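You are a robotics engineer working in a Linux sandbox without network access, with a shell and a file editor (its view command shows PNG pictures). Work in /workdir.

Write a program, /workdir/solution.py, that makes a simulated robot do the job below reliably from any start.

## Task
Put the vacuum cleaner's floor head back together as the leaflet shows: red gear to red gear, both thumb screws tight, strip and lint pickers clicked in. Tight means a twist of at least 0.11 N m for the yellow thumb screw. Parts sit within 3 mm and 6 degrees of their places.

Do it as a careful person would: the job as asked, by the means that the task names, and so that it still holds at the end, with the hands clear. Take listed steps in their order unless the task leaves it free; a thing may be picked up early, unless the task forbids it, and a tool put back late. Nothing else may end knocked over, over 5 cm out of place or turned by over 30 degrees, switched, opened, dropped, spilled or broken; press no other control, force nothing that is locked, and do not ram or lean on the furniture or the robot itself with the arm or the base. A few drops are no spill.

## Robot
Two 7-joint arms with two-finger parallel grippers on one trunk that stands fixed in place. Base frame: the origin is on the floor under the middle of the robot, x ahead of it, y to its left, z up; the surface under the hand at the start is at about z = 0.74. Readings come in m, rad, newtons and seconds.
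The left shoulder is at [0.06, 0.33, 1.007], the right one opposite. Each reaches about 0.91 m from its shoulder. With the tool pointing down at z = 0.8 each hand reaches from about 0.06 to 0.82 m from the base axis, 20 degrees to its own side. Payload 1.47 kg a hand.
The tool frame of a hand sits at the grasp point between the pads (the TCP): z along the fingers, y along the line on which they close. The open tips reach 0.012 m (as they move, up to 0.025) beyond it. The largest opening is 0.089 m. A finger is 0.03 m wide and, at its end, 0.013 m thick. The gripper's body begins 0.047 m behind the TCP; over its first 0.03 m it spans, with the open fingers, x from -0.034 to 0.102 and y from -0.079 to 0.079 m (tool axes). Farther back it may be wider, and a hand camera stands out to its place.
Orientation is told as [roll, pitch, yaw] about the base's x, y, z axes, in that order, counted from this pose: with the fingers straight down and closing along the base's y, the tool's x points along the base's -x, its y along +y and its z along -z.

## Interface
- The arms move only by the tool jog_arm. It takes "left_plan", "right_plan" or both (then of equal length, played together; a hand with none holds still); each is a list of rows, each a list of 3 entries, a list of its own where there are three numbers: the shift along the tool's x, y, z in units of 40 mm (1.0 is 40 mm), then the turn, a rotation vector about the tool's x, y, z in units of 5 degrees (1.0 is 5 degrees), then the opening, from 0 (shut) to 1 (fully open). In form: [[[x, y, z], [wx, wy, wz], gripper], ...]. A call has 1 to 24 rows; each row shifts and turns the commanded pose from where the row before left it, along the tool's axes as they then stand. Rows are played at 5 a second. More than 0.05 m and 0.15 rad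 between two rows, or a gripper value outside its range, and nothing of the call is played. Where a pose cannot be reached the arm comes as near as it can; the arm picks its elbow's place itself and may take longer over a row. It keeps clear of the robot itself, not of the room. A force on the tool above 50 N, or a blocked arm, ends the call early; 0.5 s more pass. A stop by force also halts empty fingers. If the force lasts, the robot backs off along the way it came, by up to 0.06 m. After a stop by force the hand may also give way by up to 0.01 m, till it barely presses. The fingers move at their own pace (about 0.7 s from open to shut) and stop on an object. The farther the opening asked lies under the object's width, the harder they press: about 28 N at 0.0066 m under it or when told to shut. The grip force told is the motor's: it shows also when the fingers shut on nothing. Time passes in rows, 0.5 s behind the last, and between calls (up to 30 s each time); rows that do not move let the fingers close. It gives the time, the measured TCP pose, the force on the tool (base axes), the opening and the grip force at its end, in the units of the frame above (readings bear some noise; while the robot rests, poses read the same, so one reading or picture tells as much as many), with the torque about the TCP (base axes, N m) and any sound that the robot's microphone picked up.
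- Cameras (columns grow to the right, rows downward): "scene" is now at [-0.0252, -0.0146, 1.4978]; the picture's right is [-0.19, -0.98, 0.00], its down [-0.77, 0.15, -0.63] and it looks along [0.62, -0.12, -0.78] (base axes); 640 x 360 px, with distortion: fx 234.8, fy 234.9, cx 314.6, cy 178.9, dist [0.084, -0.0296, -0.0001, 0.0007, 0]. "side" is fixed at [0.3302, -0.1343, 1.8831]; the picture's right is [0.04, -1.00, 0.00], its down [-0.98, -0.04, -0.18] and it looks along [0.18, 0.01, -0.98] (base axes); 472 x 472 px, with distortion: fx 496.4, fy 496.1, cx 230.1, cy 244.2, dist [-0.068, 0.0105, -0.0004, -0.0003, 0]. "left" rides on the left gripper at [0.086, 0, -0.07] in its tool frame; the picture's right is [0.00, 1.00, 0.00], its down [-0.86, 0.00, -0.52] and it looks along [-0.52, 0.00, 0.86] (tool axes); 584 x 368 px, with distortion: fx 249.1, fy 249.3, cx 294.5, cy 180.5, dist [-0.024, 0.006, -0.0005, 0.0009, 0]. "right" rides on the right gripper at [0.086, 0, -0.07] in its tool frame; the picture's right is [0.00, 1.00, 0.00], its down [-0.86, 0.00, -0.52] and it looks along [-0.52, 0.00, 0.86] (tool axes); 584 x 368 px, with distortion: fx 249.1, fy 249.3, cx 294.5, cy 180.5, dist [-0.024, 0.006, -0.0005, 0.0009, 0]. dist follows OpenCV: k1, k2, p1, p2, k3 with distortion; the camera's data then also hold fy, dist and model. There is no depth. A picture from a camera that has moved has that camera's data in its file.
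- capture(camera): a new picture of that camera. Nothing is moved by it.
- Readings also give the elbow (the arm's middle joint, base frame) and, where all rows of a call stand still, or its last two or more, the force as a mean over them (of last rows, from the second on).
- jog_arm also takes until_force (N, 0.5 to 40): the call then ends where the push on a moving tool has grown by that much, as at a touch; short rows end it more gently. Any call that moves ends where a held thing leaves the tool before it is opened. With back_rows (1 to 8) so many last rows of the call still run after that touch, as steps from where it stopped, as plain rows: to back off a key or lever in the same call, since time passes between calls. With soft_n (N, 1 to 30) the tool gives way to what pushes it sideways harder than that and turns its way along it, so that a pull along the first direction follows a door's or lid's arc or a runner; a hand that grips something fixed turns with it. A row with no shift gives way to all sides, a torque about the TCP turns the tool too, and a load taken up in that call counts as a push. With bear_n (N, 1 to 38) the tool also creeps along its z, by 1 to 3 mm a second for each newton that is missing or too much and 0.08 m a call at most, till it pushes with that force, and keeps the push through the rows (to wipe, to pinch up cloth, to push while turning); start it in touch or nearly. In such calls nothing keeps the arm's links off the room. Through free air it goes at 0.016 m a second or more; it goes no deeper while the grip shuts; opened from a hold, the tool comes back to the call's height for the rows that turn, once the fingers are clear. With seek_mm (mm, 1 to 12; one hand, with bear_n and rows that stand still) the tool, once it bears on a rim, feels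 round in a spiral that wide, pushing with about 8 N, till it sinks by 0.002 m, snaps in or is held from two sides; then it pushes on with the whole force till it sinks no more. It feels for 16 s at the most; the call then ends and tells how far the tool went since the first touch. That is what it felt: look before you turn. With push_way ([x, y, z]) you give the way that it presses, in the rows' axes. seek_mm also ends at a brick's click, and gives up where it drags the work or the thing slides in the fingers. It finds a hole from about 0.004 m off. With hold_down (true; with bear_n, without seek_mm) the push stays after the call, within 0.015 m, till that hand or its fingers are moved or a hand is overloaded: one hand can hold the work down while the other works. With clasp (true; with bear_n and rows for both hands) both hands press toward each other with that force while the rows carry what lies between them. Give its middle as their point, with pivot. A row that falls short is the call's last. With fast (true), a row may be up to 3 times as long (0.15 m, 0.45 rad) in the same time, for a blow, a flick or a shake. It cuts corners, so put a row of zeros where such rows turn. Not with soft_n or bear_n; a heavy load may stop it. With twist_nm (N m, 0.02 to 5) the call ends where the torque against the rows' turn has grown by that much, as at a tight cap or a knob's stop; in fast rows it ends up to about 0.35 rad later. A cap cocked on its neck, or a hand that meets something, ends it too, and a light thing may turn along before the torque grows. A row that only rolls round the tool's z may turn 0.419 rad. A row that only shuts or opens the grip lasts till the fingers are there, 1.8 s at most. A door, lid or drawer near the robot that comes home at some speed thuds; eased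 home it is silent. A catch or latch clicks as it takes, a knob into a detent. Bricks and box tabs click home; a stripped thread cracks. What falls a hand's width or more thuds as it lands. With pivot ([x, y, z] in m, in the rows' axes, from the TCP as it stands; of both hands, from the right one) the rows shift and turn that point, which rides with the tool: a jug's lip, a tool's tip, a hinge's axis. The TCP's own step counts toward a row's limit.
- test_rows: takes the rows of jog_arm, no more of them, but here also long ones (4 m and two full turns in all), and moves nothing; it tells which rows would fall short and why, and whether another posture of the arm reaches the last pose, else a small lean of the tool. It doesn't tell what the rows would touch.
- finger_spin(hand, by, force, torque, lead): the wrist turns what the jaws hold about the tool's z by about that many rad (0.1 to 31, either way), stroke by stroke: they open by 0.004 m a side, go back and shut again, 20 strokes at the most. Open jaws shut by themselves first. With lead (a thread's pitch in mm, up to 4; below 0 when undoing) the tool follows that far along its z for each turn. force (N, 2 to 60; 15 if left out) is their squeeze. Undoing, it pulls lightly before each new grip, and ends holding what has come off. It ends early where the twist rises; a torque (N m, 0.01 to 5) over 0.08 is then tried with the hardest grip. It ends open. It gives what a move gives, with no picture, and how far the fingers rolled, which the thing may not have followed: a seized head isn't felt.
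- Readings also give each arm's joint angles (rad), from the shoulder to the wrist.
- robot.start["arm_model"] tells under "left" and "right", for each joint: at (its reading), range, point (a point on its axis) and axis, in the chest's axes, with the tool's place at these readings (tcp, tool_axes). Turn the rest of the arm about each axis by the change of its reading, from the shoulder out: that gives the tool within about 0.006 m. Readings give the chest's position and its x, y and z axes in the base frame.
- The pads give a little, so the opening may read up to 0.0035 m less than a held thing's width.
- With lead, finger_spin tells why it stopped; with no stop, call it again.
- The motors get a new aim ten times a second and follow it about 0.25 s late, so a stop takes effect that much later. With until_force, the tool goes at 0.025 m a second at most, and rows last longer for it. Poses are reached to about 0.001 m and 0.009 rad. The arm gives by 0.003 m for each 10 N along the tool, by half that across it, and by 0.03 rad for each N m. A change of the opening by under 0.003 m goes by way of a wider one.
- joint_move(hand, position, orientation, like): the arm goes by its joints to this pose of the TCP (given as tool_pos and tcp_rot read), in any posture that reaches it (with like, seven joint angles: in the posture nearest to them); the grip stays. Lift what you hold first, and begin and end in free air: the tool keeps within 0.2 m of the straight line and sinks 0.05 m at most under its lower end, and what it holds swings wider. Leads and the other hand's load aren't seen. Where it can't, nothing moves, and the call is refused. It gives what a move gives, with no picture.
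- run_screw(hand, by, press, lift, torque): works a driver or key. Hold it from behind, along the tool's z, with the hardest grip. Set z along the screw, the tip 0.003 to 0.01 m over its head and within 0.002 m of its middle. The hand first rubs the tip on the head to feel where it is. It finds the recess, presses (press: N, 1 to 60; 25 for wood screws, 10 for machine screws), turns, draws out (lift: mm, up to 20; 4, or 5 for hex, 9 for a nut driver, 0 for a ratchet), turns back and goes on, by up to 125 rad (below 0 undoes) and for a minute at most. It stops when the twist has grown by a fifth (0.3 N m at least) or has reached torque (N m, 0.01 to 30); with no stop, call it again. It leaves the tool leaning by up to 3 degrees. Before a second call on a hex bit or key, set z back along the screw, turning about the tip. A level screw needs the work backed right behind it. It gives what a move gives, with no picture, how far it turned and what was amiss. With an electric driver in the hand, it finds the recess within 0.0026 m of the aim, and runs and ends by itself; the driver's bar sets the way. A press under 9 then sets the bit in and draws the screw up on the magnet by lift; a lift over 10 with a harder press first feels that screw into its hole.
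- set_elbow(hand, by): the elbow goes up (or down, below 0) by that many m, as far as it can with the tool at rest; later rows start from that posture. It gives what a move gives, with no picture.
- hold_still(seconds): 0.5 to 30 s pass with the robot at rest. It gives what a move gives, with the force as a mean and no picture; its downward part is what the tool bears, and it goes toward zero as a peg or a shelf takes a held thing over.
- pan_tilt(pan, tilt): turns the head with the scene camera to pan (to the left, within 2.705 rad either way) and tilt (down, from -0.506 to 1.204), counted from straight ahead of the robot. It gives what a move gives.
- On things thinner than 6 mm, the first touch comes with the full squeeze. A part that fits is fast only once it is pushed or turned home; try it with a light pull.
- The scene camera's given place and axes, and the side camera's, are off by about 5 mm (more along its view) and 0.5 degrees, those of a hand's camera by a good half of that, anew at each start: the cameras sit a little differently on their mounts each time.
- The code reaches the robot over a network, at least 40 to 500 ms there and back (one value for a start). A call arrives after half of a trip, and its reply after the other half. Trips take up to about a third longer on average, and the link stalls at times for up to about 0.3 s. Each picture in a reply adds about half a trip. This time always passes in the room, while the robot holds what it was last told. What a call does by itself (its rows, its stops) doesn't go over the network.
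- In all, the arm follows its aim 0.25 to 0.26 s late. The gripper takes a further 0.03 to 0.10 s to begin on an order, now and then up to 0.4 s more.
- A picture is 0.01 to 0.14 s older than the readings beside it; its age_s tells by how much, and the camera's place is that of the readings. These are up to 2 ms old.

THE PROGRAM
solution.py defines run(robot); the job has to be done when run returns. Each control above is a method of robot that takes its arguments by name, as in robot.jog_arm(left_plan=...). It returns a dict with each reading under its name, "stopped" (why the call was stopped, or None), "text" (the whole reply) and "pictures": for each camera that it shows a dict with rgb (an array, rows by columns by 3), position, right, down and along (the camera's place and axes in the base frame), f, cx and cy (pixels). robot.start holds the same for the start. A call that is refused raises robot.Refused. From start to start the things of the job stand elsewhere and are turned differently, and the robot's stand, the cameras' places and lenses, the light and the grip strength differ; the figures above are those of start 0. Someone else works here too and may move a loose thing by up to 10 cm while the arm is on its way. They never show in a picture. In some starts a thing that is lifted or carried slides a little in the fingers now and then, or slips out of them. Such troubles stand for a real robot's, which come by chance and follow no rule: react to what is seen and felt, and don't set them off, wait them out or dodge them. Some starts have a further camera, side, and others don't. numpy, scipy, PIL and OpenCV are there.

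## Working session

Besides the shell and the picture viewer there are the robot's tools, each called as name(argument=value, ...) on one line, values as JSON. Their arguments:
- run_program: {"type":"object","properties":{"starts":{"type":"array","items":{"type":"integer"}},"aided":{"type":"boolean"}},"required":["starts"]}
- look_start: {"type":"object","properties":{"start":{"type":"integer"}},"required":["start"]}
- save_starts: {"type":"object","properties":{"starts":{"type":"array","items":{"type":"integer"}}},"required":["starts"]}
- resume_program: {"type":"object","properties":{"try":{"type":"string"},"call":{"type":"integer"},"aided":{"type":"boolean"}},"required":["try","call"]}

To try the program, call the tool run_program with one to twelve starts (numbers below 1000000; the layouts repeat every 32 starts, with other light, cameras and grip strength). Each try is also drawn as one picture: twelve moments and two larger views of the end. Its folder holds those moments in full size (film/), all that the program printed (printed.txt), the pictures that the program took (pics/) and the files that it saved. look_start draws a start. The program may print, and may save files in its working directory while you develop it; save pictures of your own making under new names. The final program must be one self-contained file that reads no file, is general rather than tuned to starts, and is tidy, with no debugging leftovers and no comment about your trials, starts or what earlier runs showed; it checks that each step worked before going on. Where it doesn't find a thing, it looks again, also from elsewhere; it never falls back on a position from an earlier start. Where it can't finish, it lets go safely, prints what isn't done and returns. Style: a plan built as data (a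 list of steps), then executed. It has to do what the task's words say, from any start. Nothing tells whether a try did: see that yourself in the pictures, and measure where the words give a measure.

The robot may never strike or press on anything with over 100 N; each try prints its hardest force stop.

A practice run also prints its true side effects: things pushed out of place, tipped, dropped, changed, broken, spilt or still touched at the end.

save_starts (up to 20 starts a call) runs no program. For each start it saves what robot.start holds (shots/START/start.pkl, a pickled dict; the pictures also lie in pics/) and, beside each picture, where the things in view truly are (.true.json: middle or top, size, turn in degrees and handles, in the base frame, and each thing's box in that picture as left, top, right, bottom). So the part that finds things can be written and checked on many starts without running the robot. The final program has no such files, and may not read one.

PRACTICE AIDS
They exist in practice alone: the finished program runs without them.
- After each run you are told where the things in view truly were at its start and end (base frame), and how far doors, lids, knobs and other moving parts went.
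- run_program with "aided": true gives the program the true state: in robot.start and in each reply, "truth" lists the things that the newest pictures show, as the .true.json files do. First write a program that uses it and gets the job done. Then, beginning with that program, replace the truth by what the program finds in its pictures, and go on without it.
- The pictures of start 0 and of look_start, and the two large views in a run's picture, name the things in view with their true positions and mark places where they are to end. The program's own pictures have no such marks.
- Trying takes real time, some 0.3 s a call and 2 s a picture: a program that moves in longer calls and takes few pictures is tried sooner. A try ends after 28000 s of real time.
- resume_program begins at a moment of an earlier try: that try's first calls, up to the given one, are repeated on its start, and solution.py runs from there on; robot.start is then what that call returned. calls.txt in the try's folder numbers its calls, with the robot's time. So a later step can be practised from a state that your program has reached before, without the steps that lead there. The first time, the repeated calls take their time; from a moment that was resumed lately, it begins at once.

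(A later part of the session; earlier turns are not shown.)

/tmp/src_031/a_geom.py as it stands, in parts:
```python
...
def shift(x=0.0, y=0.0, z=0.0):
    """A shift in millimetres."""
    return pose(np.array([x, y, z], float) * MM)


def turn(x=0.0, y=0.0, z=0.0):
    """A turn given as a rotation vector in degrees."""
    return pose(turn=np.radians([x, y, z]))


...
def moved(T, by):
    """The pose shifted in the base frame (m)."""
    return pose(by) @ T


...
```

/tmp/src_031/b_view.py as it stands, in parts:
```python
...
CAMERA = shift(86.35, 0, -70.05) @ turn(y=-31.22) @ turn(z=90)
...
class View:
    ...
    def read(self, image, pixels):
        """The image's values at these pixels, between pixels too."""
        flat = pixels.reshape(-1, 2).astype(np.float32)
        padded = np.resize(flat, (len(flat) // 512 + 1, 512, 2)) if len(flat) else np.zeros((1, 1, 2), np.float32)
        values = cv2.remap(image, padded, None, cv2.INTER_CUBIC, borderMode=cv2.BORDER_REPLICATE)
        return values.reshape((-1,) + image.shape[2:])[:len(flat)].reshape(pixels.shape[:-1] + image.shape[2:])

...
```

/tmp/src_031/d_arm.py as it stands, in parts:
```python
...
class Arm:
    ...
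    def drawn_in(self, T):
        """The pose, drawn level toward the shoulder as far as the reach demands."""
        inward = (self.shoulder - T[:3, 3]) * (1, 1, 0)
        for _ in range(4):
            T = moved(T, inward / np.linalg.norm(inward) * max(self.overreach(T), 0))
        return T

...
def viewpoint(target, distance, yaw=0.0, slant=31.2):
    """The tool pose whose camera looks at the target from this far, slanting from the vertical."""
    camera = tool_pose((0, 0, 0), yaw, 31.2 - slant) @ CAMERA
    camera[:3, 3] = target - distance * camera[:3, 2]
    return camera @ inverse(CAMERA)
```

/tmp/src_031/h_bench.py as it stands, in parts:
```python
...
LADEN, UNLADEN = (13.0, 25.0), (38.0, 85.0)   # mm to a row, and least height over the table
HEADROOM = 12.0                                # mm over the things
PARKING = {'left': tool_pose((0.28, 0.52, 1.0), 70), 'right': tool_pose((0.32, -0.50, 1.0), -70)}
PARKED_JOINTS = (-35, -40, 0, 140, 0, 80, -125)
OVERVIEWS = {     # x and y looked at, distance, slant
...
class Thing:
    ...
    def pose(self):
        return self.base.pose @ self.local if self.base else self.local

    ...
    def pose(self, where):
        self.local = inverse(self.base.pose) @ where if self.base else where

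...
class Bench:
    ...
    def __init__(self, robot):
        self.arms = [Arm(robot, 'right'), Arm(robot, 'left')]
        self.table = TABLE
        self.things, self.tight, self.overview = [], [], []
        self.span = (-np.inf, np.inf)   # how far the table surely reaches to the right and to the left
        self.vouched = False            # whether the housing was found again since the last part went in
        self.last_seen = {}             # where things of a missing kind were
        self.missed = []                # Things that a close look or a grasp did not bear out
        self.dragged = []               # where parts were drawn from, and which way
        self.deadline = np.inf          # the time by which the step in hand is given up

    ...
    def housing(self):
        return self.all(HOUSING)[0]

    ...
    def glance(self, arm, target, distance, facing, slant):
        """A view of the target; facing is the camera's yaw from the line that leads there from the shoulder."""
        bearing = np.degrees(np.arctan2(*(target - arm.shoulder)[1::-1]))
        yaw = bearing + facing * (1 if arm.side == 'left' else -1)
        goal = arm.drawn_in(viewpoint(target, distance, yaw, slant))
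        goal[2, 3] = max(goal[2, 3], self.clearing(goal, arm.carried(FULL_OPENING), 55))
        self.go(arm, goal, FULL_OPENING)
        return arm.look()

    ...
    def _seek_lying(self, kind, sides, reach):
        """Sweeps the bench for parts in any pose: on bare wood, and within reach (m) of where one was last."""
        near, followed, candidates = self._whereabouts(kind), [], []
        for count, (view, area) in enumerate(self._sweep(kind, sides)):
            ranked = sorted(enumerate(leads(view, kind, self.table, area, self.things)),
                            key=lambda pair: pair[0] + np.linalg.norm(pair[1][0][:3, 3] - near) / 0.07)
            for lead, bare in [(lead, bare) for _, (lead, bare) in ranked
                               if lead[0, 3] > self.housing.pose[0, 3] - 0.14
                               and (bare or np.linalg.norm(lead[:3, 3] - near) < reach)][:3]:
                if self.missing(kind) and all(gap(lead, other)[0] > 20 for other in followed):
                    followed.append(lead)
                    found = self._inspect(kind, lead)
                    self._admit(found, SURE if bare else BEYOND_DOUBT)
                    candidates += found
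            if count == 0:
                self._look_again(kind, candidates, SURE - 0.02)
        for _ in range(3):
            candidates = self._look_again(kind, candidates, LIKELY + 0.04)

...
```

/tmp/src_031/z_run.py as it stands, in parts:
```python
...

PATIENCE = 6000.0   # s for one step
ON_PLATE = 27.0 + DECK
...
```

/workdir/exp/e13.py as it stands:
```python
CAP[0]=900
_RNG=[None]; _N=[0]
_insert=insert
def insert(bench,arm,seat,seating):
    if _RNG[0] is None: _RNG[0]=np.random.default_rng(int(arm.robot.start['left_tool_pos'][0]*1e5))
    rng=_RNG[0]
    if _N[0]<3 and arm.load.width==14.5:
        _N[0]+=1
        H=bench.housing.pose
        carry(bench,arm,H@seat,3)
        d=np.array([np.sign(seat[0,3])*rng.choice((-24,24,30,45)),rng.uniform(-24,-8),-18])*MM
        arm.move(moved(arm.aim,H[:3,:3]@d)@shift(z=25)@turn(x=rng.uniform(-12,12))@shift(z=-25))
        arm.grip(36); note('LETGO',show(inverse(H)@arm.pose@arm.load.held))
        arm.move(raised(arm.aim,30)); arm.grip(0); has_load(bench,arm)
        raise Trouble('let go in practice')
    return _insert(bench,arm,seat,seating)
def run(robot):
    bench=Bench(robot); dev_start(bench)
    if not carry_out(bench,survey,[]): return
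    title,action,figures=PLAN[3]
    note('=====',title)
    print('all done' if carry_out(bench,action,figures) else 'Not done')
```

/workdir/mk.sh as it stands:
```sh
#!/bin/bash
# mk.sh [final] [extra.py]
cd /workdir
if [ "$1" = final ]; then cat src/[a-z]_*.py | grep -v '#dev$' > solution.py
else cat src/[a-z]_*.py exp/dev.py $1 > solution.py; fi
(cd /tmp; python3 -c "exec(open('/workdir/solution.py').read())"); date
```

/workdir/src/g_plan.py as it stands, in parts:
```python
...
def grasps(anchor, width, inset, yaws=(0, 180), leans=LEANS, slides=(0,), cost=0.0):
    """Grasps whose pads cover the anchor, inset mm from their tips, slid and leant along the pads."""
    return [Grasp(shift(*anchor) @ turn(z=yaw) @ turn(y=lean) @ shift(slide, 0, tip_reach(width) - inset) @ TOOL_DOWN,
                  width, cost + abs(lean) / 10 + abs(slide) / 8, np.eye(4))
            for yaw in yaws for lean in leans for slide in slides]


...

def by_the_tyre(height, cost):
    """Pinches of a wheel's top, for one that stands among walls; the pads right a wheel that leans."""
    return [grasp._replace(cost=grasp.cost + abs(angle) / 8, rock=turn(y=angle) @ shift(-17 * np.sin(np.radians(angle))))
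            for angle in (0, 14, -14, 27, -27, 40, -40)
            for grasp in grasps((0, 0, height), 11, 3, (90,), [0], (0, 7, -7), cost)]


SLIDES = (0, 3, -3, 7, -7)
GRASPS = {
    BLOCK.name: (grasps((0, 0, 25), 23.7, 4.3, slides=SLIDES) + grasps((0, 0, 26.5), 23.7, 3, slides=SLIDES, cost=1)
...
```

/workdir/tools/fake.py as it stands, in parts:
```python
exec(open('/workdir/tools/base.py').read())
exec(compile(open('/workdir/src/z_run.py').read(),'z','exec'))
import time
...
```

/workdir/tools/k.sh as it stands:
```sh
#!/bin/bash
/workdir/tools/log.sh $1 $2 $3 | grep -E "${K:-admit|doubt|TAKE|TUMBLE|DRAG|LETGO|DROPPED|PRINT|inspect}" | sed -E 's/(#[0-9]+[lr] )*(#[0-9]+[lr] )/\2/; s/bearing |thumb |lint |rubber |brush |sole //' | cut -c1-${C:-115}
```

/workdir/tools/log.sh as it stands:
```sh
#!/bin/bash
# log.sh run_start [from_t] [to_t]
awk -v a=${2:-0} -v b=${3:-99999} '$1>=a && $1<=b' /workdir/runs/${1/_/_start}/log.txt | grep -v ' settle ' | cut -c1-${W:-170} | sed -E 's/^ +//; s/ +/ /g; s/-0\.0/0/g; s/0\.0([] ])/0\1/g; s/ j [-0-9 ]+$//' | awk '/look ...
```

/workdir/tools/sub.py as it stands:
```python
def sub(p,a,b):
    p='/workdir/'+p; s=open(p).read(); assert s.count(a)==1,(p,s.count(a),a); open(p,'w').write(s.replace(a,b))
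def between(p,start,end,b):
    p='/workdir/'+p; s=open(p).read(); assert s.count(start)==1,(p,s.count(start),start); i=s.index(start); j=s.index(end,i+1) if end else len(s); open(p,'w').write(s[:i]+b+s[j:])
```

```bash
cd /workdir && cp -r src /tmp/src_032 && python3 - <<'E'
exec(open('tools/sub.py').read())
between('src/g_plan.py','def by_the_tyre','SLIDES = (0','''def by_the_tyre(height, cost):
    """Pinches of a wheel's top, for one that stands among walls; the pads right a wheel that leans."""
    return [grasp._replace(cost=grasp.cost + abs(angle) / 8,
                           rock=turn(y=angle) @ shift(-17 * np.sin(np.radians(angle))))
            for angle in (0, 14, -14, 27, -27, 40, -40)
            for grasp in grasps((0, 0, height), 14, 3, (90,), [0], (0, 7, -7), cost)]


''')
sub('src/h_bench.py',"self.span = (-np.inf, np.inf)   # how far","self.span = (-0.6, 0.5)         # how far")
sub('src/h_bench.py',"""        goal = arm.drawn_in(viewpoint(target, distance, yaw, slant))
""","""        goal = viewpoint(target, distance, yaw, slant)
        outermost = min(goal[1, 3], (goal @ CAMERA)[1, 3])
        goal = arm.drawn_in(moved(goal, (0, max(self.span[0] - OVERHANG - outermost, 0), 0)))
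""")
sub('src/h_bench.py',"""HEADROOM = 12.0                                # mm over the things
""","""HEADROOM = 12.0                                # mm over the things
OVERHANG = 0.07                                # m that a hand goes beyond the things; the table ends at a wall
""")
sub('src/h_bench.py',"""                               if lead[0, 3] > self.housing.pose[0, 3] - 0.14
""","""                               if -0.14 < lead[0, 3] - self.housing.pose[0, 3] < 0.45
                               and lead[1, 3] > self.span[0] - 2 * OVERHANG
""")
sub('src/z_run.py',"PATIENCE = 6000.0","PATIENCE = 2400.0")
E
cat /tmp/t5.py; ./mk.sh; export OMP_NUM_THREADS=1; timeout 500 python3 /tmp/t5.py 2>&1 | tail -40
```

```text
exec(open('/workdir/tools/fake.py').read())
R=Run('031_start140'); v=R[44]
things=[t for t in v.things]; b=fake_bench(140,things); H=b.housing
real=[pose(np.array(p)*MM,np.radians(r)) for p,r in (((448.0,24.2,765.1),(-29.4,-11.1,-135.9)),((445.1,27.0,765.2),(-7.7,22.3,37.4)),((447.0,26.2,763.7),(-36.5,-17.3,-125.1)),((446.3,28.3,763.7),(-18.4,31.3,58.9)))]
S=real+[H.pose@L for f in ('1','2') for L in pickle.load(open(f'/tmp/wheels{f}.pkl','rb'))]
def first(th,G):
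    for g in sorted(G,key=lambda g:g.cost):
        for arm in b.arms:
            h=hold_to_take(th,g.width,reachable(arm,WHEEL.alike,th.pose,g.rock@g.tool),b.table,b.bodies())
            if h: return '%s w%.0f c%.1f+%.1f lean %.0f rock %.0f'%(arm.side[0],g.width,g.cost,h.cost,lean_of(th.pose@h.tool),gap(g.rock,np.eye(4))[1])
    return None
k=int(sys.argv[1]); n=[0,0]
for i,W in list(enumerate(S))[k::2][:24]:
    th=Thing(WHEEL,W); t=time.time(); r=first(th,GRASPS['wheel']+(GRASPS_IF_FALLEN['wheel'] if tilt_of(WHEEL,W)>FALLEN else [])); n[r is None]+=1
    if r is None or i<4 or len(sys.argv)>2 and 'w11' in r: print(i,_f((inverse(H.pose)@W)[:3,3]*1e3),'tilt %.0f'%tilt_of(WHEEL,W),r,'%.1fs'%(time.time()-t),flush=True)
print(n)
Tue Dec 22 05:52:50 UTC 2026
Traceback (most recent call last):
  File "/tmp/t5.py", line 12, in <module>
    k=int(sys.argv[1]); n=[0,0]
          ~~~~~~~~^^^
IndexError: list index out of range
```

```bash
cd /workdir && for s in 129 135 137 143 147; do echo == $s; K='TAKE|TUMBLE|DRAG|LETGO|DROPPED|PRINT|bad grip|admit wheel' C=170 tools/k.sh 032_$s 100 900 | head -24; done
```

```text
== 129
114.8 admit wheel holder [427.4 151.0 740][0 0 -92.6] 0.54
114.8 admit wheel [449.5 115.0 768.0][0 0 -92.1] nest 1.08
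114.8 admit wheel [452.8 184.8 768.0][0 0 -91.8] nest 1.06
114.8 TAKE wheel left cost 0.4 lean 0 w 14 [452.8 184.8 768.0][0 0 -91.8]
168.6 LETGO [84.9 20.1 67.1][-6.7 -0.2 -179.8]
171.1 DROPPED wheel [354.1 -247.5 867.4][-175.7 -1.9 0.2]
171.1 PRINT let go in practice
211.4 admit wheel [359.5 -236.9 764.6][-0.3 -0.2 -103.3] 0.81
211.4 TAKE wheel left cost 0.7 lean 0 w 14 [449.2 115.2 768.0][0 0 -92.0]
260.2 LETGO [-84.7 26.7 67.6][-0.3 -10.2 0.2]
262.5 DROPPED wheel [355.6 -70.6 868.1][1.9 -179.1 16.0]
262.5 PRINT let go in practice
299.0 admit wheel [349.3 -51.5 764.9][-5.1 24.5 23.2] 0.73
299.0 TAKE wheel left cost 6.7 lean 0 w 11 [359.5 -236.9 764.6][-0.3 -0.2 -103.3]
351.3 bad grip [0.2 0.1 -0.5][-0.2 0 -0.1] F [0 0.3 0] w 14.0 
354.2 PRINT the fingers did not get the wheel
394.2 admit wheel [359.7 -236.8 764.7][-0.3 0.3 76.3] 0.66
394.2 TAKE wheel left cost 6.7 lean 0 w 11 [359.7 -236.8 764.7][-0.3 0.3 76.3]
442.4 bad grip [-0.6 0.9 0][0.1 0 0.3] F [0.1 0.1 0.1] w 13.9 
445.3 PRINT the fingers did not get the wheel
561.1 admit wheel [359.8 -236.9 764.7][-0.4 -0.3 -103.3] 0.52
561.1 TAKE wheel left cost 6.7 lean 0 w 11 [359.8 -236.9 764.7][-0.4 -0.3 -103.3]
616.7 bad grip [-0.2 -0.3 0.3][-0.1 0 -0.3] F [-0.4 -0.2 0.1] w 14.1 
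620.6 PRINT the fingers did not get the wheel
== 135
107.5 admit wheel holder [579.6 141.0 740][0 0 -98.1] 0.45
107.5 admit wheel [596.0 101.1 768.0][0 0 -98.5] nest 0.99
107.5 admit wheel [607.8 171.5 768.0][0 0 -99.5] nest 0.80
107.5 TAKE wheel left cost 0.5 lean 0 w 14 [596.0 101.1 768.0][0 0 -98.5]
157.3 LETGO [-99.8 19.7 68.2][-2.2 -0.5 -179.9]
159.4 DROPPED wheel [452.6 -16.4 868.6][-178.7 1.2 0.4]
159.4 PRINT let go in practice
193.4 admit wheel [475.4 -30.9 762.7][33.1 34.6 -82.9] 0.84
193.4 TAKE wheel left cost 0.7 lean 0 w 14 [607.9 169.7 768.0][0 0 -99.4]
259.7 LETGO [99.7 31.5 67.5][-8.9 0 -179.6]
263.2 DROPPED wheel [460.7 -218.2 868.0][-174.2 1.3 0.2]
263.2 PRINT let go in practice
297.7 admit wheel [476.3 -204.1 764.9][-0.1 0.2 48.6] 0.80
297.7 TAKE wheel right cost 6.6 lean 0 w 11 [476.3 -204.1 764.9][-0.1 0.2 48.6]
339.7 bad grip [-0.4 0 -0.4][0 -0.1 -0.2] F [-0.1 0.3 0.5] w 13.8 
342.4 PRINT the fingers did not get the wheel
373.4 admit wheel [476.9 -204.7 764.5][0.3 0.1 -131.7] 0.61
373.4 TAKE wheel right cost 6.6 lean 0 w 11 [476.9 -204.7 764.5][0.3 0.1 -131.7]
411.9 bad grip [0.1 0.1 -0.2][-0.1 -0.3 0] F [0.1 0 -0.1] w 14.1 
414.6 PRINT the fingers did not get the wheel
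501.2 admit wheel [476.9 -204.6 764.2][0 0 47.9] 0.49
501.2 TAKE wheel right cost 6.6 lean 0 w 11 [476.9 -204.6 764.2][0 0 47.9]
543.2 bad grip [0 0.4 0.6][0 0 0.1] F [0 -0.1 0.2] w 14.1 
545.9 PRINT the fingers did not get the wheel
== 137
111.6 admit wheel holder [505.9 37.2 740][0 0 -86.4] 0.53
111.6 admit wheel [531.8 3.5 768.0][0 0 -85.5] nest 0.93
111.6 admit wheel [527.3 73.2 768.0][0 0 -85.7] nest 0.87
111.6 TAKE wheel left cost 0.4 lean 0 w 14 [531.8 3.5 768.0][0 0 -85.5]
166.5 LETGO [-87.6 17.6 67.1][-15.8 0 -179.3]
169.1 DROPPED wheel [443.1 -155.9 868.8][-169.9 -2.1 0.2]
169.1 PRINT let go in practice
210.1 admit wheel [471.7 -147.1 764.6][-0.2 -0.1 -98.7] 0.82
210.1 TAKE wheel left cost 0.6 lean 0 w 14 [523.2 72.1 768.0][0 0 -82.1]
257.1 LETGO [-33.0 18.9 68.2][0.2 5.6 0.1]
259.9 DROPPED wheel [444.9 -207.1 870.1][2.3 -179.7 -9.1]
259.9 PRINT let go in practice
298.6 admit wheel [451.1 -234.9 758.0][-98.7 -0.1 -150.4] 0.84
298.6 TAKE wheel left cost 6.7 lean 0 w 11 [471.7 -147.1 764.6][-0.2 -0.1 -98.7]
350.8 bad grip [0.1 0.3 -0.5][-0.1 -0.4 -0.4] F [-0.1 0 -0.1] w 13.6 
354.1 PRINT the fingers did not get the wheel
393.0 admit wheel [471.8 -147.0 764.7][-0.1 -0.1 -98.9] 0.69
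393.0 TAKE wheel right cost 6.7 lean 0 w 11 [471.8 -147.0 764.7][-0.1 -0.1 -98.9]
427.9 bad grip [-0.2 0.2 0.5][0 -0.1 0.1] F [-0.3 -0.1 0.2] w 14.0 
431.1 PRINT the fingers did not get the wheel
534.5 admit wheel [471.9 -146.7 764.3][-0.1 0.2 80.9] 0.52
534.5 TAKE wheel right cost 6.7 lean 0 w 11 [471.9 -146.7 764.3][-0.1 0.2 80.9]
570.6 bad grip [0.1 0.4 -1.1][0 -0.2 0] F [-0.1 -0.1 -0.2] w 13.9 
573.8 PRINT the fingers did not get the wheel
== 143
151.1 LETGO [-30.8 30.3 68.2][2.9 0.2 -179.9]
153.6 DROPPED wheel [464.5 -146.3 870.7][178.1 2.6 0.2]
153.6 PRINT let go in practice
191.5 admit wheel [455.6 -182.0 758.1][-48.2 -53.5 -73.8] 0.89
191.5 TAKE wheel left cost 0.6 lean 0 w 14 [600.7 41.7 768.0][0 0 -86.7]
256.8 LETGO [-101.0 18.3 71.0][-0.2 -11.4 0]
259.2 DROPPED wheel [450.2 -74.3 869.3][-2.3 178.8 -17.8]
259.2 PRINT let go in practice
293.3 admit wheel [472.1 -90.4 764.4][-28.4 -23.2 -98.4] 0.69
293.3 TAKE wheel right cost 13.8 lean 5 w 11 [472.1 -90.4 764.4][-28.4 -23.2 -98.4]
337.1 bad grip [0.1 0.4 1.6][0 0.1 -0.2] F [0 -0.1 1.3] w 0 STOP
340.2 PRINT the fingers did not get the wheel
373.8 admit wheel [472.5 -90.4 763.1][-37.0 -31.7 -93.5] 0.57
373.8 TAKE wheel right cost 15.3 lean 3 w 11 [472.5 -90.4 763.1][-37.0 -31.7 -93.5]
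421.4 bad grip [1.1 1.7 2.2][0.2 -0.2 -0.2] F [-0.1 0.5 2.8] w 0 
425.0 PRINT the fingers did not get the wheel
523.6 admit wheel [473.8 -87.2 762.9][-36.1 -32.1 -91.6] 0.44
523.6 TAKE wheel right cost 15.3 lean 3 w 11 [473.8 -87.2 762.9][-36.1 -32.1 -91.6]
569.9 bad grip [0.1 -0.3 2.1][0.2 -0.1 0.1] F [0 -0.4 2.5] w 0 
572.9 PRINT the fingers did not get the wheel
== 147
120.4 admit wheel holder [500.9 17.6 740][0 0 -80.9] 0.53
120.4 admit wheel [529.8 -13.4 768.0][0 0 -80.4] nest 0.97
120.4 admit wheel [518.6 55.7 768.0][0 0 -79.6] nest 0.88
120.4 TAKE wheel left cost 0.4 lean 0 w 14 [518.6 55.7 768.0][0 0 -79.6]
170.2 LETGO [-86.2 29.6 66.9][-5.0 -0.1 179.9]
172.3 DROPPED wheel [456.2 -160.3 870.2][176.8 0.5 0.3]
172.3 PRINT let go in practice
209.4 admit wheel [456.3 -161.7 764.8][0 0 -94.9] 0.75
209.4 TAKE wheel left cost 0.6 lean 0 w 14 [529.6 -13.6 768.0][0 0 -80]
257.4 LETGO [-79.8 25.9 66.1][0 8.7 -0.2]
259.8 DROPPED wheel [452.3 -172.9 867.8][0.2 -179.4 -13.7]
259.8 PRINT let go in practice
296.2 admit wheel [448.9 -207.9 764.6][0 0 -124.6] 0.83
296.2 TAKE wheel right cost 6.6 lean 0 w 11 [448.9 -207.9 764.6][0 0 -124.6]
316.8 bad grip [-0.8 -0.1 0.6][-0.2 0.1 -0.1] F [0.1 -0.3 0] w 14.1 
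319.6 PRINT the fingers did not get the wheel
352.8 admit wheel [451.0 -209.5 764.3][-0.3 -0.2 -123.6] 0.69
352.8 TAKE wheel right cost 6.7 lean 0 w 11 [451.0 -209.5 764.3][-0.3 -0.2 -123.6]
373.2 bad grip [-0.2 0.3 -0.5][-0.2 -0.1 0.2] F [-0.3 0.1 0.2] w 14.4 
376.0 PRINT the fingers did not get the wheel
467.6 admit wheel [450.9 -209.8 763.8][0.1 -0.2 58.0] 0.53
467.6 TAKE wheel right cost 6.7 lean 0 w 11 [450.9 -209.8 763.8][0.1 -0.2 58.0]
484.8 bad grip [-0.2 -0.6 -0.3][0.1 0.1 0] F [0 0.1 0] w 14.1 
487.6 PRINT the fingers did not get the wheel
```

```bash
cd /workdir && export OMP_NUM_THREADS=1; (timeout 280 python3 /tmp/t5.py 0 > /tmp/o0.txt 2>&1 & timeout 280 python3 /tmp/t5.py 1 > /tmp/o1.txt 2>&1; wait); cat /tmp/o0.txt /tmp/o1.txt; grep -n "WHEEL" src/c_parts.py; grep -n "def hand_shape" -A22 src/*.py; grep -n "def tip_reach" -A6 src/*.py
```

```text
0 [75.1 18.8 25.1] tilt 24 r w14 c8.6+4.7 lean 21 rock 14 10.3s
2 [77.1 19.9 23.7] tilt 33 r w14 c9.4+1.4 lean 10 rock 27 10.4s
26 [-62.7 15.2 24.4] tilt 3 None 2.7s
28 [-88.5 22.2 17.8] tilt 65 None 13.2s
[22, 2]
1 [77.8 21.8 25.2] tilt 23 r w14 c8.6+3.2 lean 21 rock 14 9.4s
3 [79.1 20.7 23.7] tilt 35 r w14 c9.4+3.8 lean 12 rock 27 10.0s
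25 [-90.7 21.1 17.6] tilt 65 None 13.1s
[23, 1]
100:WHEEL = Kind('wheel', 2,
115:PARTS = {kind.name: kind for kind in (BLOCK, ROLLER, WHEEL, PLATE, SCREW, STRIP, PICKER)}
119:    WHEEL.name: (HOLDER, [shift(s * 35, 24, 28) for s in SIDES]),
src/b_view.py:16:def hand_shape(opening):
src/b_view.py-17-    """Fingers, their links, the gripper's body, its camera and the wrist, in the tool frame."""
src/b_view.py-18-    tip, inner = tip_reach(opening), opening / 2
src/b_view.py-19-    solids = [box((-36, 36), (-50, 50), (-260, -47)), box((36, 104), (-26, 26), (-130, -47))]
src/b_view.py-20-    for side in (-1, 1):
src/b_view.py-21-        solids += [box((-15, 15), (side * inner, side * (inner + 13)), (tip - 40, tip)),
src/b_view.py-22-                   box((-18, 18), (side * inner, side * (inner + 35)), (-70, tip - 36))]
src/b_view.py-23-    return Shape(solids, 4.0)
src/b_view.py-24-
src/b_view.py-25-
src/b_view.py-26-@functools.lru_cache(maxsize=None)
src/b_view.py-27-def hand_in_view(opening):
src/b_view.py-28-    """The part of the hand that its own camera sees."""
src/b_view.py-29-    solids = hand_shape(opening).solids
src/b_view.py-30-    return Shape([solid._replace(edges=False) for solid in solids[:1] + solids[2:]])
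src/b_view.py-31-
src/b_view.py-32-
src/b_view.py-33-# ------------------------------------------------------------------ pictures
src/b_view.py-34-
src/b_view.py-35-TONES = np.array([[0.25, 0.5, 0.25], [1, 0, -1], [-0.5, 1, -0.5]], np.float32)   # bright, warm, green
src/b_view.py-36-COLOURS = {   # bounds of the three tones, as logarithms of their ratios to the table's wood
src/b_view.py-37-    'wood': ((-9, 9), (-0.12, 0.2), (-0.04, 0.04)),
src/b_view.py-38-    'blue': ((-9, 9), (-9, -0.44), (-0.15, 0.1)),
src/b_view.py:10:def tip_reach(opening):
src/b_view.py-11-    """How far (mm) the finger tips stand beyond the TCP at this opening (mm)."""
src/b_view.py-12-    return float(np.sqrt(55.0 ** 2 - (opening / 2 - 9.0) ** 2) - 30.0)
src/b_view.py-13-
src/b_view.py-14-
src/b_view.py-15-@functools.lru_cache(maxsize=None)
src/b_view.py-16-def hand_shape(opening):
```

```bash
cd /workdir && ./mk.sh exp/e13.py
```

```text
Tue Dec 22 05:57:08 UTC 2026
```

run_program(starts=[129,135,137,140,143,147,148,151], aided=true)

```text
start 129: the program ran to its end; ended at 906 s after 547 calls; force stops 0; side effects: none; picture: runs/033_start129/film.png
truly, at the start (base frame, m): vacuum head housing middle [0.359, -0.16, 0.757], turned -89.0 degrees; brush roller middle [0.557, -0.169, 0.77], turned -88.0 degrees; sole plate middle [0.39, -0.488, 0.749], turned 29.0 degrees; white bearing block middle [0.652, 0.181, 0.755], turned 143.0 degrees; grey wheel middle [0.452, 0.185, 0.768], turned -92.0 degrees; white bearing block middle [0.453, 0.266, 0.755], turned -36.0 degrees; grey wheel middle [0.449, 0.115, 0.768], turned -92.0 degrees; rubber strip middle [0.505, -0.172, 0.754], turned -88.0 degrees; yellow thumb screw middle [0.536, 0.128, 0.752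], turned 58.0 degrees; red lint picker middle [0.318, 0.138, 0.747], turned -54.0 degrees; yellow thumb screw middle [0.374, 0.084, 0.757], turned -154.0 degrees; red lint picker middle [0.226, -0.025, 0.747], turned 79.0 degrees; roller stand middle [0.535, -0.17, 0.756], turned -88.0 degrees; wheel holder middle [0.427, 0.151, 0.755], turned -92.0 degrees; leaflet middle [0.729, -0.137, 0.873], turned -88.0 degrees
truly, at the end (base frame, m): vacuum head housing middle [0.354, -0.16, 0.757], turned -89.0 degrees; brush roller middle [0.557, -0.169, 0.77], turned -88.0 degrees; sole plate middle [0.39, -0.488, 0.749], turned 29.0 degrees; white bearing block middle [0.652, 0.181, 0.755], turned 143.0 degrees; grey wheel middle [0.346, -0.083, 0.764], turned -73.0 degrees; white bearing block middle [0.453, 0.266, 0.755], turned -36.0 degrees; grey wheel middle [0.366, -0.105, 0.77], turned -87.0 degrees; rubber strip middle [0.505, -0.172, 0.754], turned -88.0 degrees; yellow thumb screw middle [0.536, 0.128, 0.752], turned 58.0 degrees; red lint picker middle [0.318, 0.138, 0.747], turned -54.0 degrees; yellow thumb screw middle [0.378, 0.033, 0.752], turned 160.0 degrees; red lint picker middle [0.226, -0.025, 0.747], turned 79.0 degrees; wheel holder middle [0.426, 0.151, 0.755], turned -92.0 degrees; roller stand middle [0.535, -0.17, 0.756], turned -88.0 degrees; leaflet middle [0.729, -0.137, 0.873], turned -88.0 degrees
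174   let go in practice
253   let go in practice
334   let go in practice
588   the wheel needs another grasp
623   the fingers did not get the wheel
906   dev time cap
906 Not done

start 135: the program ran to its end; ended at 901 s after 496 calls; force stops 0; side effects: vh wheel1 is still touched; picture: runs/033_start135/film.png
truly, at the start (base frame, m): vacuum head housing middle [0.459, -0.116, 0.757], turned -91.0 degrees; brush roller middle [0.731, -0.09, 0.755], turned 91.0 degrees; sole plate middle [0.524, -0.445, 0.749], turned 163.0 degrees; white bearing block middle [0.344, 0.252, 0.755], turned 27.0 degrees; grey wheel middle [0.609, 0.17, 0.768], turned -98.0 degrees; white bearing block middle [0.492, 0.161, 0.755], turned 25.0 degrees; grey wheel middle [0.598, 0.101, 0.768], turned -98.0 degrees; rubber strip middle [0.615, -0.156, 0.754], turned -85.0 degrees; yellow thumb screw middle [0.457, 0.091, 0.752], turned 48.0 degrees; red lint picker middle [0.409, 0.124, 0.747], turned -177.0 degrees; yellow thumb screw middle [0.425, 0.317, 0.752], turned 163.0 degrees; red lint picker middle [0.32, -0.019, 0.747], turned 94.0 degrees; roller stand middle [0.645, -0.154, 0.756], turned -85.0 degrees; wheel holder middle [0.58, 0.139, 0.755], turned -98.0 degrees; leaflet middle [0.843, -0.174, 0.873], turned -94.0 degrees
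truly, at the end (base frame, m): vacuum head housing middle [0.459, -0.118, 0.757], turned -92.0 degrees; brush roller middle [0.731, -0.09, 0.755], turned 91.0 degrees; sole plate middle [0.524, -0.445, 0.749], turned 163.0 degrees; white bearing block middle [0.344, 0.252, 0.755], turned 27.0 degrees; grey wheel middle [0.471, -0.173, 0.77], turned -92.0 degrees; white bearing block middle [0.492, 0.161, 0.755], turned 25.0 degrees; grey wheel middle [0.473, -0.063, 0.825], turned -91.0 degrees; rubber strip middle [0.615, -0.156, 0.754], turned -85.0 degrees; yellow thumb screw middle [0.457, 0.091, 0.752], turned 48.0 degrees; red lint picker middle [0.409, 0.124, 0.747], turned -177.0 degrees; yellow thumb screw middle [0.425, 0.317, 0.752], turned 163.0 degrees; red lint picker middle [0.32, -0.019, 0.747], turned 94.0 degrees; roller stand middle [0.645, -0.154, 0.756], turned -85.0 degrees; wheel holder middle [0.576, 0.137, 0.755], turned -98.0 degrees; leaflet middle [0.843, -0.174, 0.873], turned -94.0 degrees
169   let go in practice
273   let go in practice
540   let go in practice
628   the fingers did not get the wheel
901   dev time cap
901 Not done

start 137: the program ran to its end; ended at 794 s after 424 calls; force stops 0; side effects: none; picture: runs/033_start137/film.png
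truly, at the start (base frame, m): vacuum head housing middle [0.456, -0.237, 0.757], turned -89.0 degrees; brush roller middle [0.658, -0.169, 0.77], turned -85.0 degrees; sole plate middle [0.507, -0.556, 0.749], turned 52.0 degrees; white bearing block middle [0.646, 0.211, 0.755], turned 117.0 degrees; grey wheel middle [0.528, 0.073, 0.768], turned -86.0 degrees; white bearing block middle [0.545, 0.141, 0.755], turned 71.0 degrees; grey wheel middle [0.532, 0.003, 0.768], turned -86.0 degrees; rubber strip middle [0.606, -0.173, 0.754], turned -85.0 degrees; yellow thumb screw middle [0.644, 0.107, 0.752], turned -47.0 degrees; red lint picker middle [0.587, 0.07, 0.747], turned 93.0 degrees; yellow thumb screw middle [0.392, 0.006, 0.752], turned 126.0 degrees; red lint picker middle [0.348, -0.018, 0.747], turned 102.0 degrees; wheel holder middle [0.506, 0.037, 0.755], turned -86.0 degrees; roller stand middle [0.636, -0.17, 0.756], turned -85.0 degrees
truly, at the end (base frame, m): vacuum head housing middle [0.457, -0.234, 0.757], turned -88.0 degrees; brush roller middle [0.658, -0.169, 0.77], turned -85.0 degrees; sole plate middle [0.507, -0.556, 0.749], turned 52.0 degrees; white bearing block middle [0.646, 0.211, 0.755], turned 117.0 degrees; grey wheel middle [0.472, -0.288, 0.77], turned -88.0 degrees; white bearing block middle [0.551, 0.154, 0.747], turned 32.0 degrees; grey wheel middle [0.468, -0.178, 0.77], turned -88.0 degrees; rubber strip middle [0.606, -0.173, 0.754], turned -85.0 degrees; yellow thumb screw middle [0.644, 0.107, 0.752], turned -47.0 degrees; red lint picker middle [0.587, 0.07, 0.747], turned 93.0 degrees; yellow thumb screw middle [0.392, 0.006, 0.752], turned 126.0 degrees; red lint picker middle [0.348, -0.018, 0.747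], turned 102.0 degrees; roller stand middle [0.636, -0.17, 0.756], turned -85.0 degrees; wheel holder middle [0.506, 0.036, 0.755], turned -86.0 degrees; leaflet middle [0.827, -0.298, 0.873], turned -95.0 degrees
175   let go in practice
270   let go in practice
532   let go in practice
793 all done

start 140: the program ran to its end; ended at 900 s after 501 calls; force stops 0; side effects: none; picture: runs/033_start140/film.png
truly, at the start (base frame, m): vacuum head housing middle [0.435, -0.05, 0.757], turned 87.0 degrees; brush roller middle [0.655, -0.033, 0.77], turned -83.0 degrees; sole plate middle [0.502, -0.411, 0.749], turned 109.0 degrees; white bearing block middle [0.313, 0.204, 0.755], turned 56.0 degrees; grey wheel middle [0.493, 0.309, 0.768], turned -85.0 degrees; white bearing block middle [0.642, 0.235, 0.755], turned -78.0 degrees; grey wheel middle [0.5, 0.239, 0.768], turned -85.0 degrees; rubber strip middle [0.604, -0.039, 0.754], turned -83.0 degrees; yellow thumb screw middle [0.439, 0.146, 0.752], turned 33.0 degrees; red lint picker middle [0.392, 0.385, 0.747], turned 86.0 degrees; yellow thumb screw middle [0.698, 0.306, 0.752], turned 144.0 degrees; red lint picker middle [0.371, 0.223, 0.747], turned 100.0 degrees; roller stand middle [0.634, -0.036, 0.756], turned -83.0 degrees; wheel holder middle [0.473, 0.272, 0.755], turned -85.0 degrees; leaflet middle [0.843, -0.03, 0.873], turned -91.0 degrees
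truly, at the end (base frame, m): vacuum head housing middle [0.434, -0.049, 0.757], turned 87.0 degrees; brush roller middle [0.655, -0.033, 0.77], turned -83.0 degrees; sole plate middle [0.502, -0.411, 0.749], turned 109.0 degrees; white bearing block middle [0.313, 0.204, 0.755], turned 56.0 degrees; grey wheel middle [0.417, -0.029, 0.757], turned 91.0 degrees; white bearing block middle [0.642, 0.235, 0.755], turned -78.0 degrees; grey wheel middle [0.423, 0.007, 0.77], turned 87.0 degrees; rubber strip middle [0.604, -0.039, 0.754], turned -83.0 degrees; yellow thumb screw middle [0.439, 0.146, 0.752], turned 33.0 degrees; red lint picker middle [0.392, 0.385, 0.747], turned 86.0 degrees; yellow thumb screw middle [0.698, 0.306, 0.752], turned 144.0 degrees; red lint picker middle [0.371, 0.223, 0.747], turned 100.0 degrees; roller stand middle [0.634, -0.036, 0.756], turned -83.0 degrees; wheel holder middle [0.473, 0.272, 0.755], turned -85.0 degrees; leaflet middle [0.843, -0.03, 0.873], turned -91.0 degrees
170   let go in practice
336   let go in practice
425   let go in practice
578   the wheel is not where it was
776   the fingers did not get the wheel
900   dev time cap
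900 Not done

start 143: the program ran to its end; ended at 756 s after 432 calls; force stops 0; side effects: none; picture: runs/033_start143/film.png
truly, at the start (base frame, m): vacuum head housing middle [0.462, -0.179, 0.757], turned -89.0 degrees; brush roller middle [0.671, -0.174, 0.77], turned -85.0 degrees; sole plate middle [0.521, -0.536, 0.749], turned -55.0 degrees; white bearing block middle [0.36, 0.04, 0.755], turned -67.0 degrees; grey wheel middle [0.597, 0.112, 0.768], turned -87.0 degrees; white bearing block middle [0.323, -0.181, 0.755], turned -161.0 degrees; grey wheel middle [0.601, 0.042, 0.768], turned -87.0 degrees; rubber strip middle [0.619, -0.179, 0.754], turned -85.0 degrees; yellow thumb screw middle [0.67, 0.043, 0.752], turned -14.0 degrees; red lint picker middle [0.479, 0.131, 0.747], turned -60.0 degrees; yellow thumb screw middle [0.42, 0.005, 0.752], turned 163.0 degrees; red lint picker middle [0.395, 0.19, 0.747], turned 118.0 degrees; wheel holder middle [0.575, 0.076, 0.755], turned -87.0 degrees; roller stand middle [0.649, -0.176, 0.756], turned -85.0 degrees
truly, at the end (base frame, m): vacuum head housing middle [0.462, -0.18, 0.757], turned -89.0 degrees; brush roller middle [0.671, -0.174, 0.77], turned -85.0 degrees; sole plate middle [0.521, -0.536, 0.749], turned -55.0 degrees; white bearing block middle [0.36, 0.04, 0.755], turned -67.0 degrees; grey wheel middle [0.476, -0.234, 0.77], turned 91.0 degrees; white bearing block middle [0.323, -0.181, 0.755], turned -161.0 degrees; grey wheel middle [0.473, -0.125, 0.77], turned -89.0 degrees; rubber strip middle [0.619, -0.179, 0.754], turned -85.0 degrees; yellow thumb screw middle [0.67, 0.043, 0.752], turned -14.0 degrees; red lint picker middle [0.479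, 0.131, 0.747], turned -60.0 degrees; yellow thumb screw middle [0.42, 0.005, 0.752], turned 163.0 degrees; red lint picker middle [0.395, 0.19, 0.747], turned 118.0 degrees; roller stand middle [0.649, -0.176, 0.756], turned -85.0 degrees; wheel holder middle [0.573, 0.069, 0.755], turned -86.0 degrees; leaflet middle [0.827, -0.128, 0.873], turned -88.0 degrees
163   let go in practice
277   let go in practice
661   let go in practice
755 all done

start 147: the program ran to its end; ended at 903 s after 559 calls; force stops 0; side effects: none; picture: runs/033_start147/film.png
truly, at the start (base frame, m): vacuum head housing middle [0.455, -0.247, 0.757], turned -90.0 degrees; brush roller middle [0.668, -0.258, 0.77], turned -94.0 degrees; sole plate middle [0.51, -0.58, 0.749], turned 29.0 degrees; white bearing block middle [0.345, 0.014, 0.755], turned -50.0 degrees; grey wheel middle [0.519, 0.056, 0.768], turned -81.0 degrees; white bearing block middle [0.611, 0.061, 0.755], turned 95.0 degrees; grey wheel middle [0.53, -0.013, 0.768], turned -81.0 degrees; rubber strip middle [0.617, -0.254, 0.754], turned -94.0 degrees; yellow thumb screw middle [0.627, -0.057, 0.752], turned 8.0 degrees; red lint picker middle [0.421, 0.147, 0.747], turned 82.0 degrees; yellow thumb screw middle [0.318, -0.195, 0.752], turned -44.0 degrees; red lint picker middle [0.396, -0.042, 0.747], turned -110.0 degrees; wheel holder middle [0.501, 0.018, 0.755], turned -81.0 degrees; roller stand middle [0.647, -0.256, 0.756], turned -94.0 degrees; leaflet middle [0.839, -0.221, 0.873], turned -91.0 degrees
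truly, at the end (base frame, m): vacuum head housing middle [0.455, -0.247, 0.757], turned -90.0 degrees; brush roller middle [0.668, -0.258, 0.77], turned -94.0 degrees; sole plate middle [0.51, -0.58, 0.749], turned 29.0 degrees; white bearing block middle [0.345, 0.014, 0.755], turned -50.0 degrees; grey wheel middle [0.457, -0.168, 0.764], turned -99.0 degrees; white bearing block middle [0.611, 0.061, 0.755], turned 95.0 degrees; grey wheel middle [0.448, -0.136, 0.764], turned -152.0 degrees; rubber strip middle [0.617, -0.254, 0.754], turned -94.0 degrees; yellow thumb screw middle [0.627, -0.057, 0.752], turned 8.0 degrees; red lint picker middle [0.421, 0.147, 0.747], turned 82.0 degrees; yellow thumb screw middle [0.318, -0.195, 0.752], turned -44.0 degrees; red lint picker middle [0.396, -0.042, 0.747], turned -110.0 degrees; wheel holder middle [0.501, 0.018, 0.755], turned -81.0 degrees
179   let go in practice
261   let go in practice
355   let go in practice
903   dev time cap
903 Not done

start 148: the program ran to its end; ended at 911 s after 523 calls; force stops 0; side effects: none; picture: runs/033_start148/film.png
truly, at the start (base frame, m): vacuum head housing middle [0.522, -0.125, 0.757], turned 88.0 degrees; brush roller middle [0.72, -0.167, 0.77], turned -89.0 degrees; sole plate middle [0.623, -0.446, 0.749], turned -175.0 degrees; white bearing block middle [0.727, 0.086, 0.755], turned 140.0 degrees; grey wheel middle [0.64, 0.139, 0.768], turned -93.0 degrees; white bearing block middle [0.455, 0.176, 0.755], turned -71.0 degrees; grey wheel middle [0.637, 0.069, 0.768], turned -93.0 degrees; rubber strip middle [0.668, -0.168, 0.754], turned -89.0 degrees; yellow thumb screw middle [0.524, 0.205, 0.752], turned 47.0 degrees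; red lint picker middle [0.736, 0.147, 0.747], turned -71.0 degrees; yellow thumb screw middle [0.461, 0.121, 0.752], turned 108.0 degrees; red lint picker middle [0.669, 0.238, 0.747], turned -93.0 degrees; wheel holder middle [0.615, 0.106, 0.755], turned -93.0 degrees; roller stand middle [0.698, -0.167, 0.756], turned -89.0 degrees
truly, at the end (base frame, m): vacuum head housing middle [0.523, -0.125, 0.757], turned 88.0 degrees; brush roller middle [0.72, -0.167, 0.77], turned -89.0 degrees; sole plate middle [0.623, -0.446, 0.749], turned -175.0 degrees; white bearing block middle [0.727, 0.086, 0.755], turned 140.0 degrees; grey wheel middle [0.523, -0.212, 0.757], turned -95.0 degrees; white bearing block middle [0.455, 0.176, 0.755], turned -71.0 degrees; grey wheel middle [0.565, -0.21, 0.764], turned -7.0 degrees; rubber strip middle [0.668, -0.168, 0.754], turned -89.0 degrees; yellow thumb screw middle [0.524, 0.205, 0.752], turned 47.0 degrees; red lint picker middle [0.736, 0.147, 0.747], turned -71.0 degrees; yellow thumb screw middle [0.461, 0.121, 0.752], turned 108.0 degrees; red lint picker middle [0.669, 0.238, 0.747], turned -93.0 degrees; wheel holder middle [0.614, 0.105, 0.755], turned -93.0 degrees; roller stand middle [0.698, -0.167, 0.756], turned -89.0 degrees; leaflet middle [0.915, -0.106, 0.873], turned -86.0 degrees
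162   let go in practice
277   let go in practice
518   let go in practice
910   dev time cap
910 Not done

start 151: the program ran to its end; ended at 441 s after 314 calls; force stops 0; side effects: none; picture: runs/033_start151/film.png
truly, at the start (base frame, m): vacuum head housing middle [0.476, -0.088, 0.757], turned -91.0 degrees; brush roller middle [0.704, -0.07, 0.77], turned -100.0 degrees; sole plate middle [0.608, -0.468, 0.749], turned 82.0 degrees; white bearing block middle [0.636, 0.305, 0.755], turned -116.0 degrees; grey wheel middle [0.639, 0.205, 0.768], turned -97.0 degrees; white bearing block middle [0.431, 0.221, 0.755], turned 117.0 degrees; grey wheel middle [0.631, 0.136, 0.768], turned -97.0 degrees; rubber strip middle [0.653, -0.061, 0.754], turned -100.0 degrees; yellow thumb screw middle [0.49, 0.16, 0.752], turned -73.0 degrees; red lint picker middle [0.494, 0.262, 0.747], turned -107.0 degrees; yellow thumb screw middle [0.709, 0.196, 0.752], turned 94.0 degrees; red lint picker middle [0.743, 0.137, 0.747], turned -142.0 degrees; roller stand middle [0.682, -0.066, 0.756], turned -100.0 degrees; wheel holder middle [0.612, 0.173, 0.755], turned -97.0 degrees
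truly, at the end (base frame, m): vacuum head housing middle [0.477, -0.088, 0.757], turned -91.0 degrees; brush roller middle [0.704, -0.07, 0.77], turned -100.0 degrees; sole plate middle [0.608, -0.468, 0.749], turned 82.0 degrees; white bearing block middle [0.636, 0.305, 0.755], turned -116.0 degrees; grey wheel middle [0.489, -0.143, 0.77], turned 89.0 degrees; white bearing block middle [0.431, 0.221, 0.755], turned 117.0 degrees; grey wheel middle [0.49, -0.033, 0.77], turned -90.0 degrees; rubber strip middle [0.653, -0.061, 0.754], turned -100.0 degrees; yellow thumb screw middle [0.49, 0.16, 0.752], turned -73.0 degrees; red lint picker middle [0.494, 0.262, 0.747], turned -107.0 degrees; yellow thumb screw middle [0.709, 0.196, 0.752], turned 94.0 degrees; red lint picker middle [0.743, 0.137, 0.747], turned -142.0 degrees; roller stand middle [0.682, -0.066, 0.756], turned -100.0 degrees; wheel holder middle [0.611, 0.173, 0.755], turned -96.0 degrees; leaflet middle [0.885, -0.157, 0.873], turned -95.0 degrees
170   let go in practice
235   let go in practice
308   let go in practice
440 all done
```

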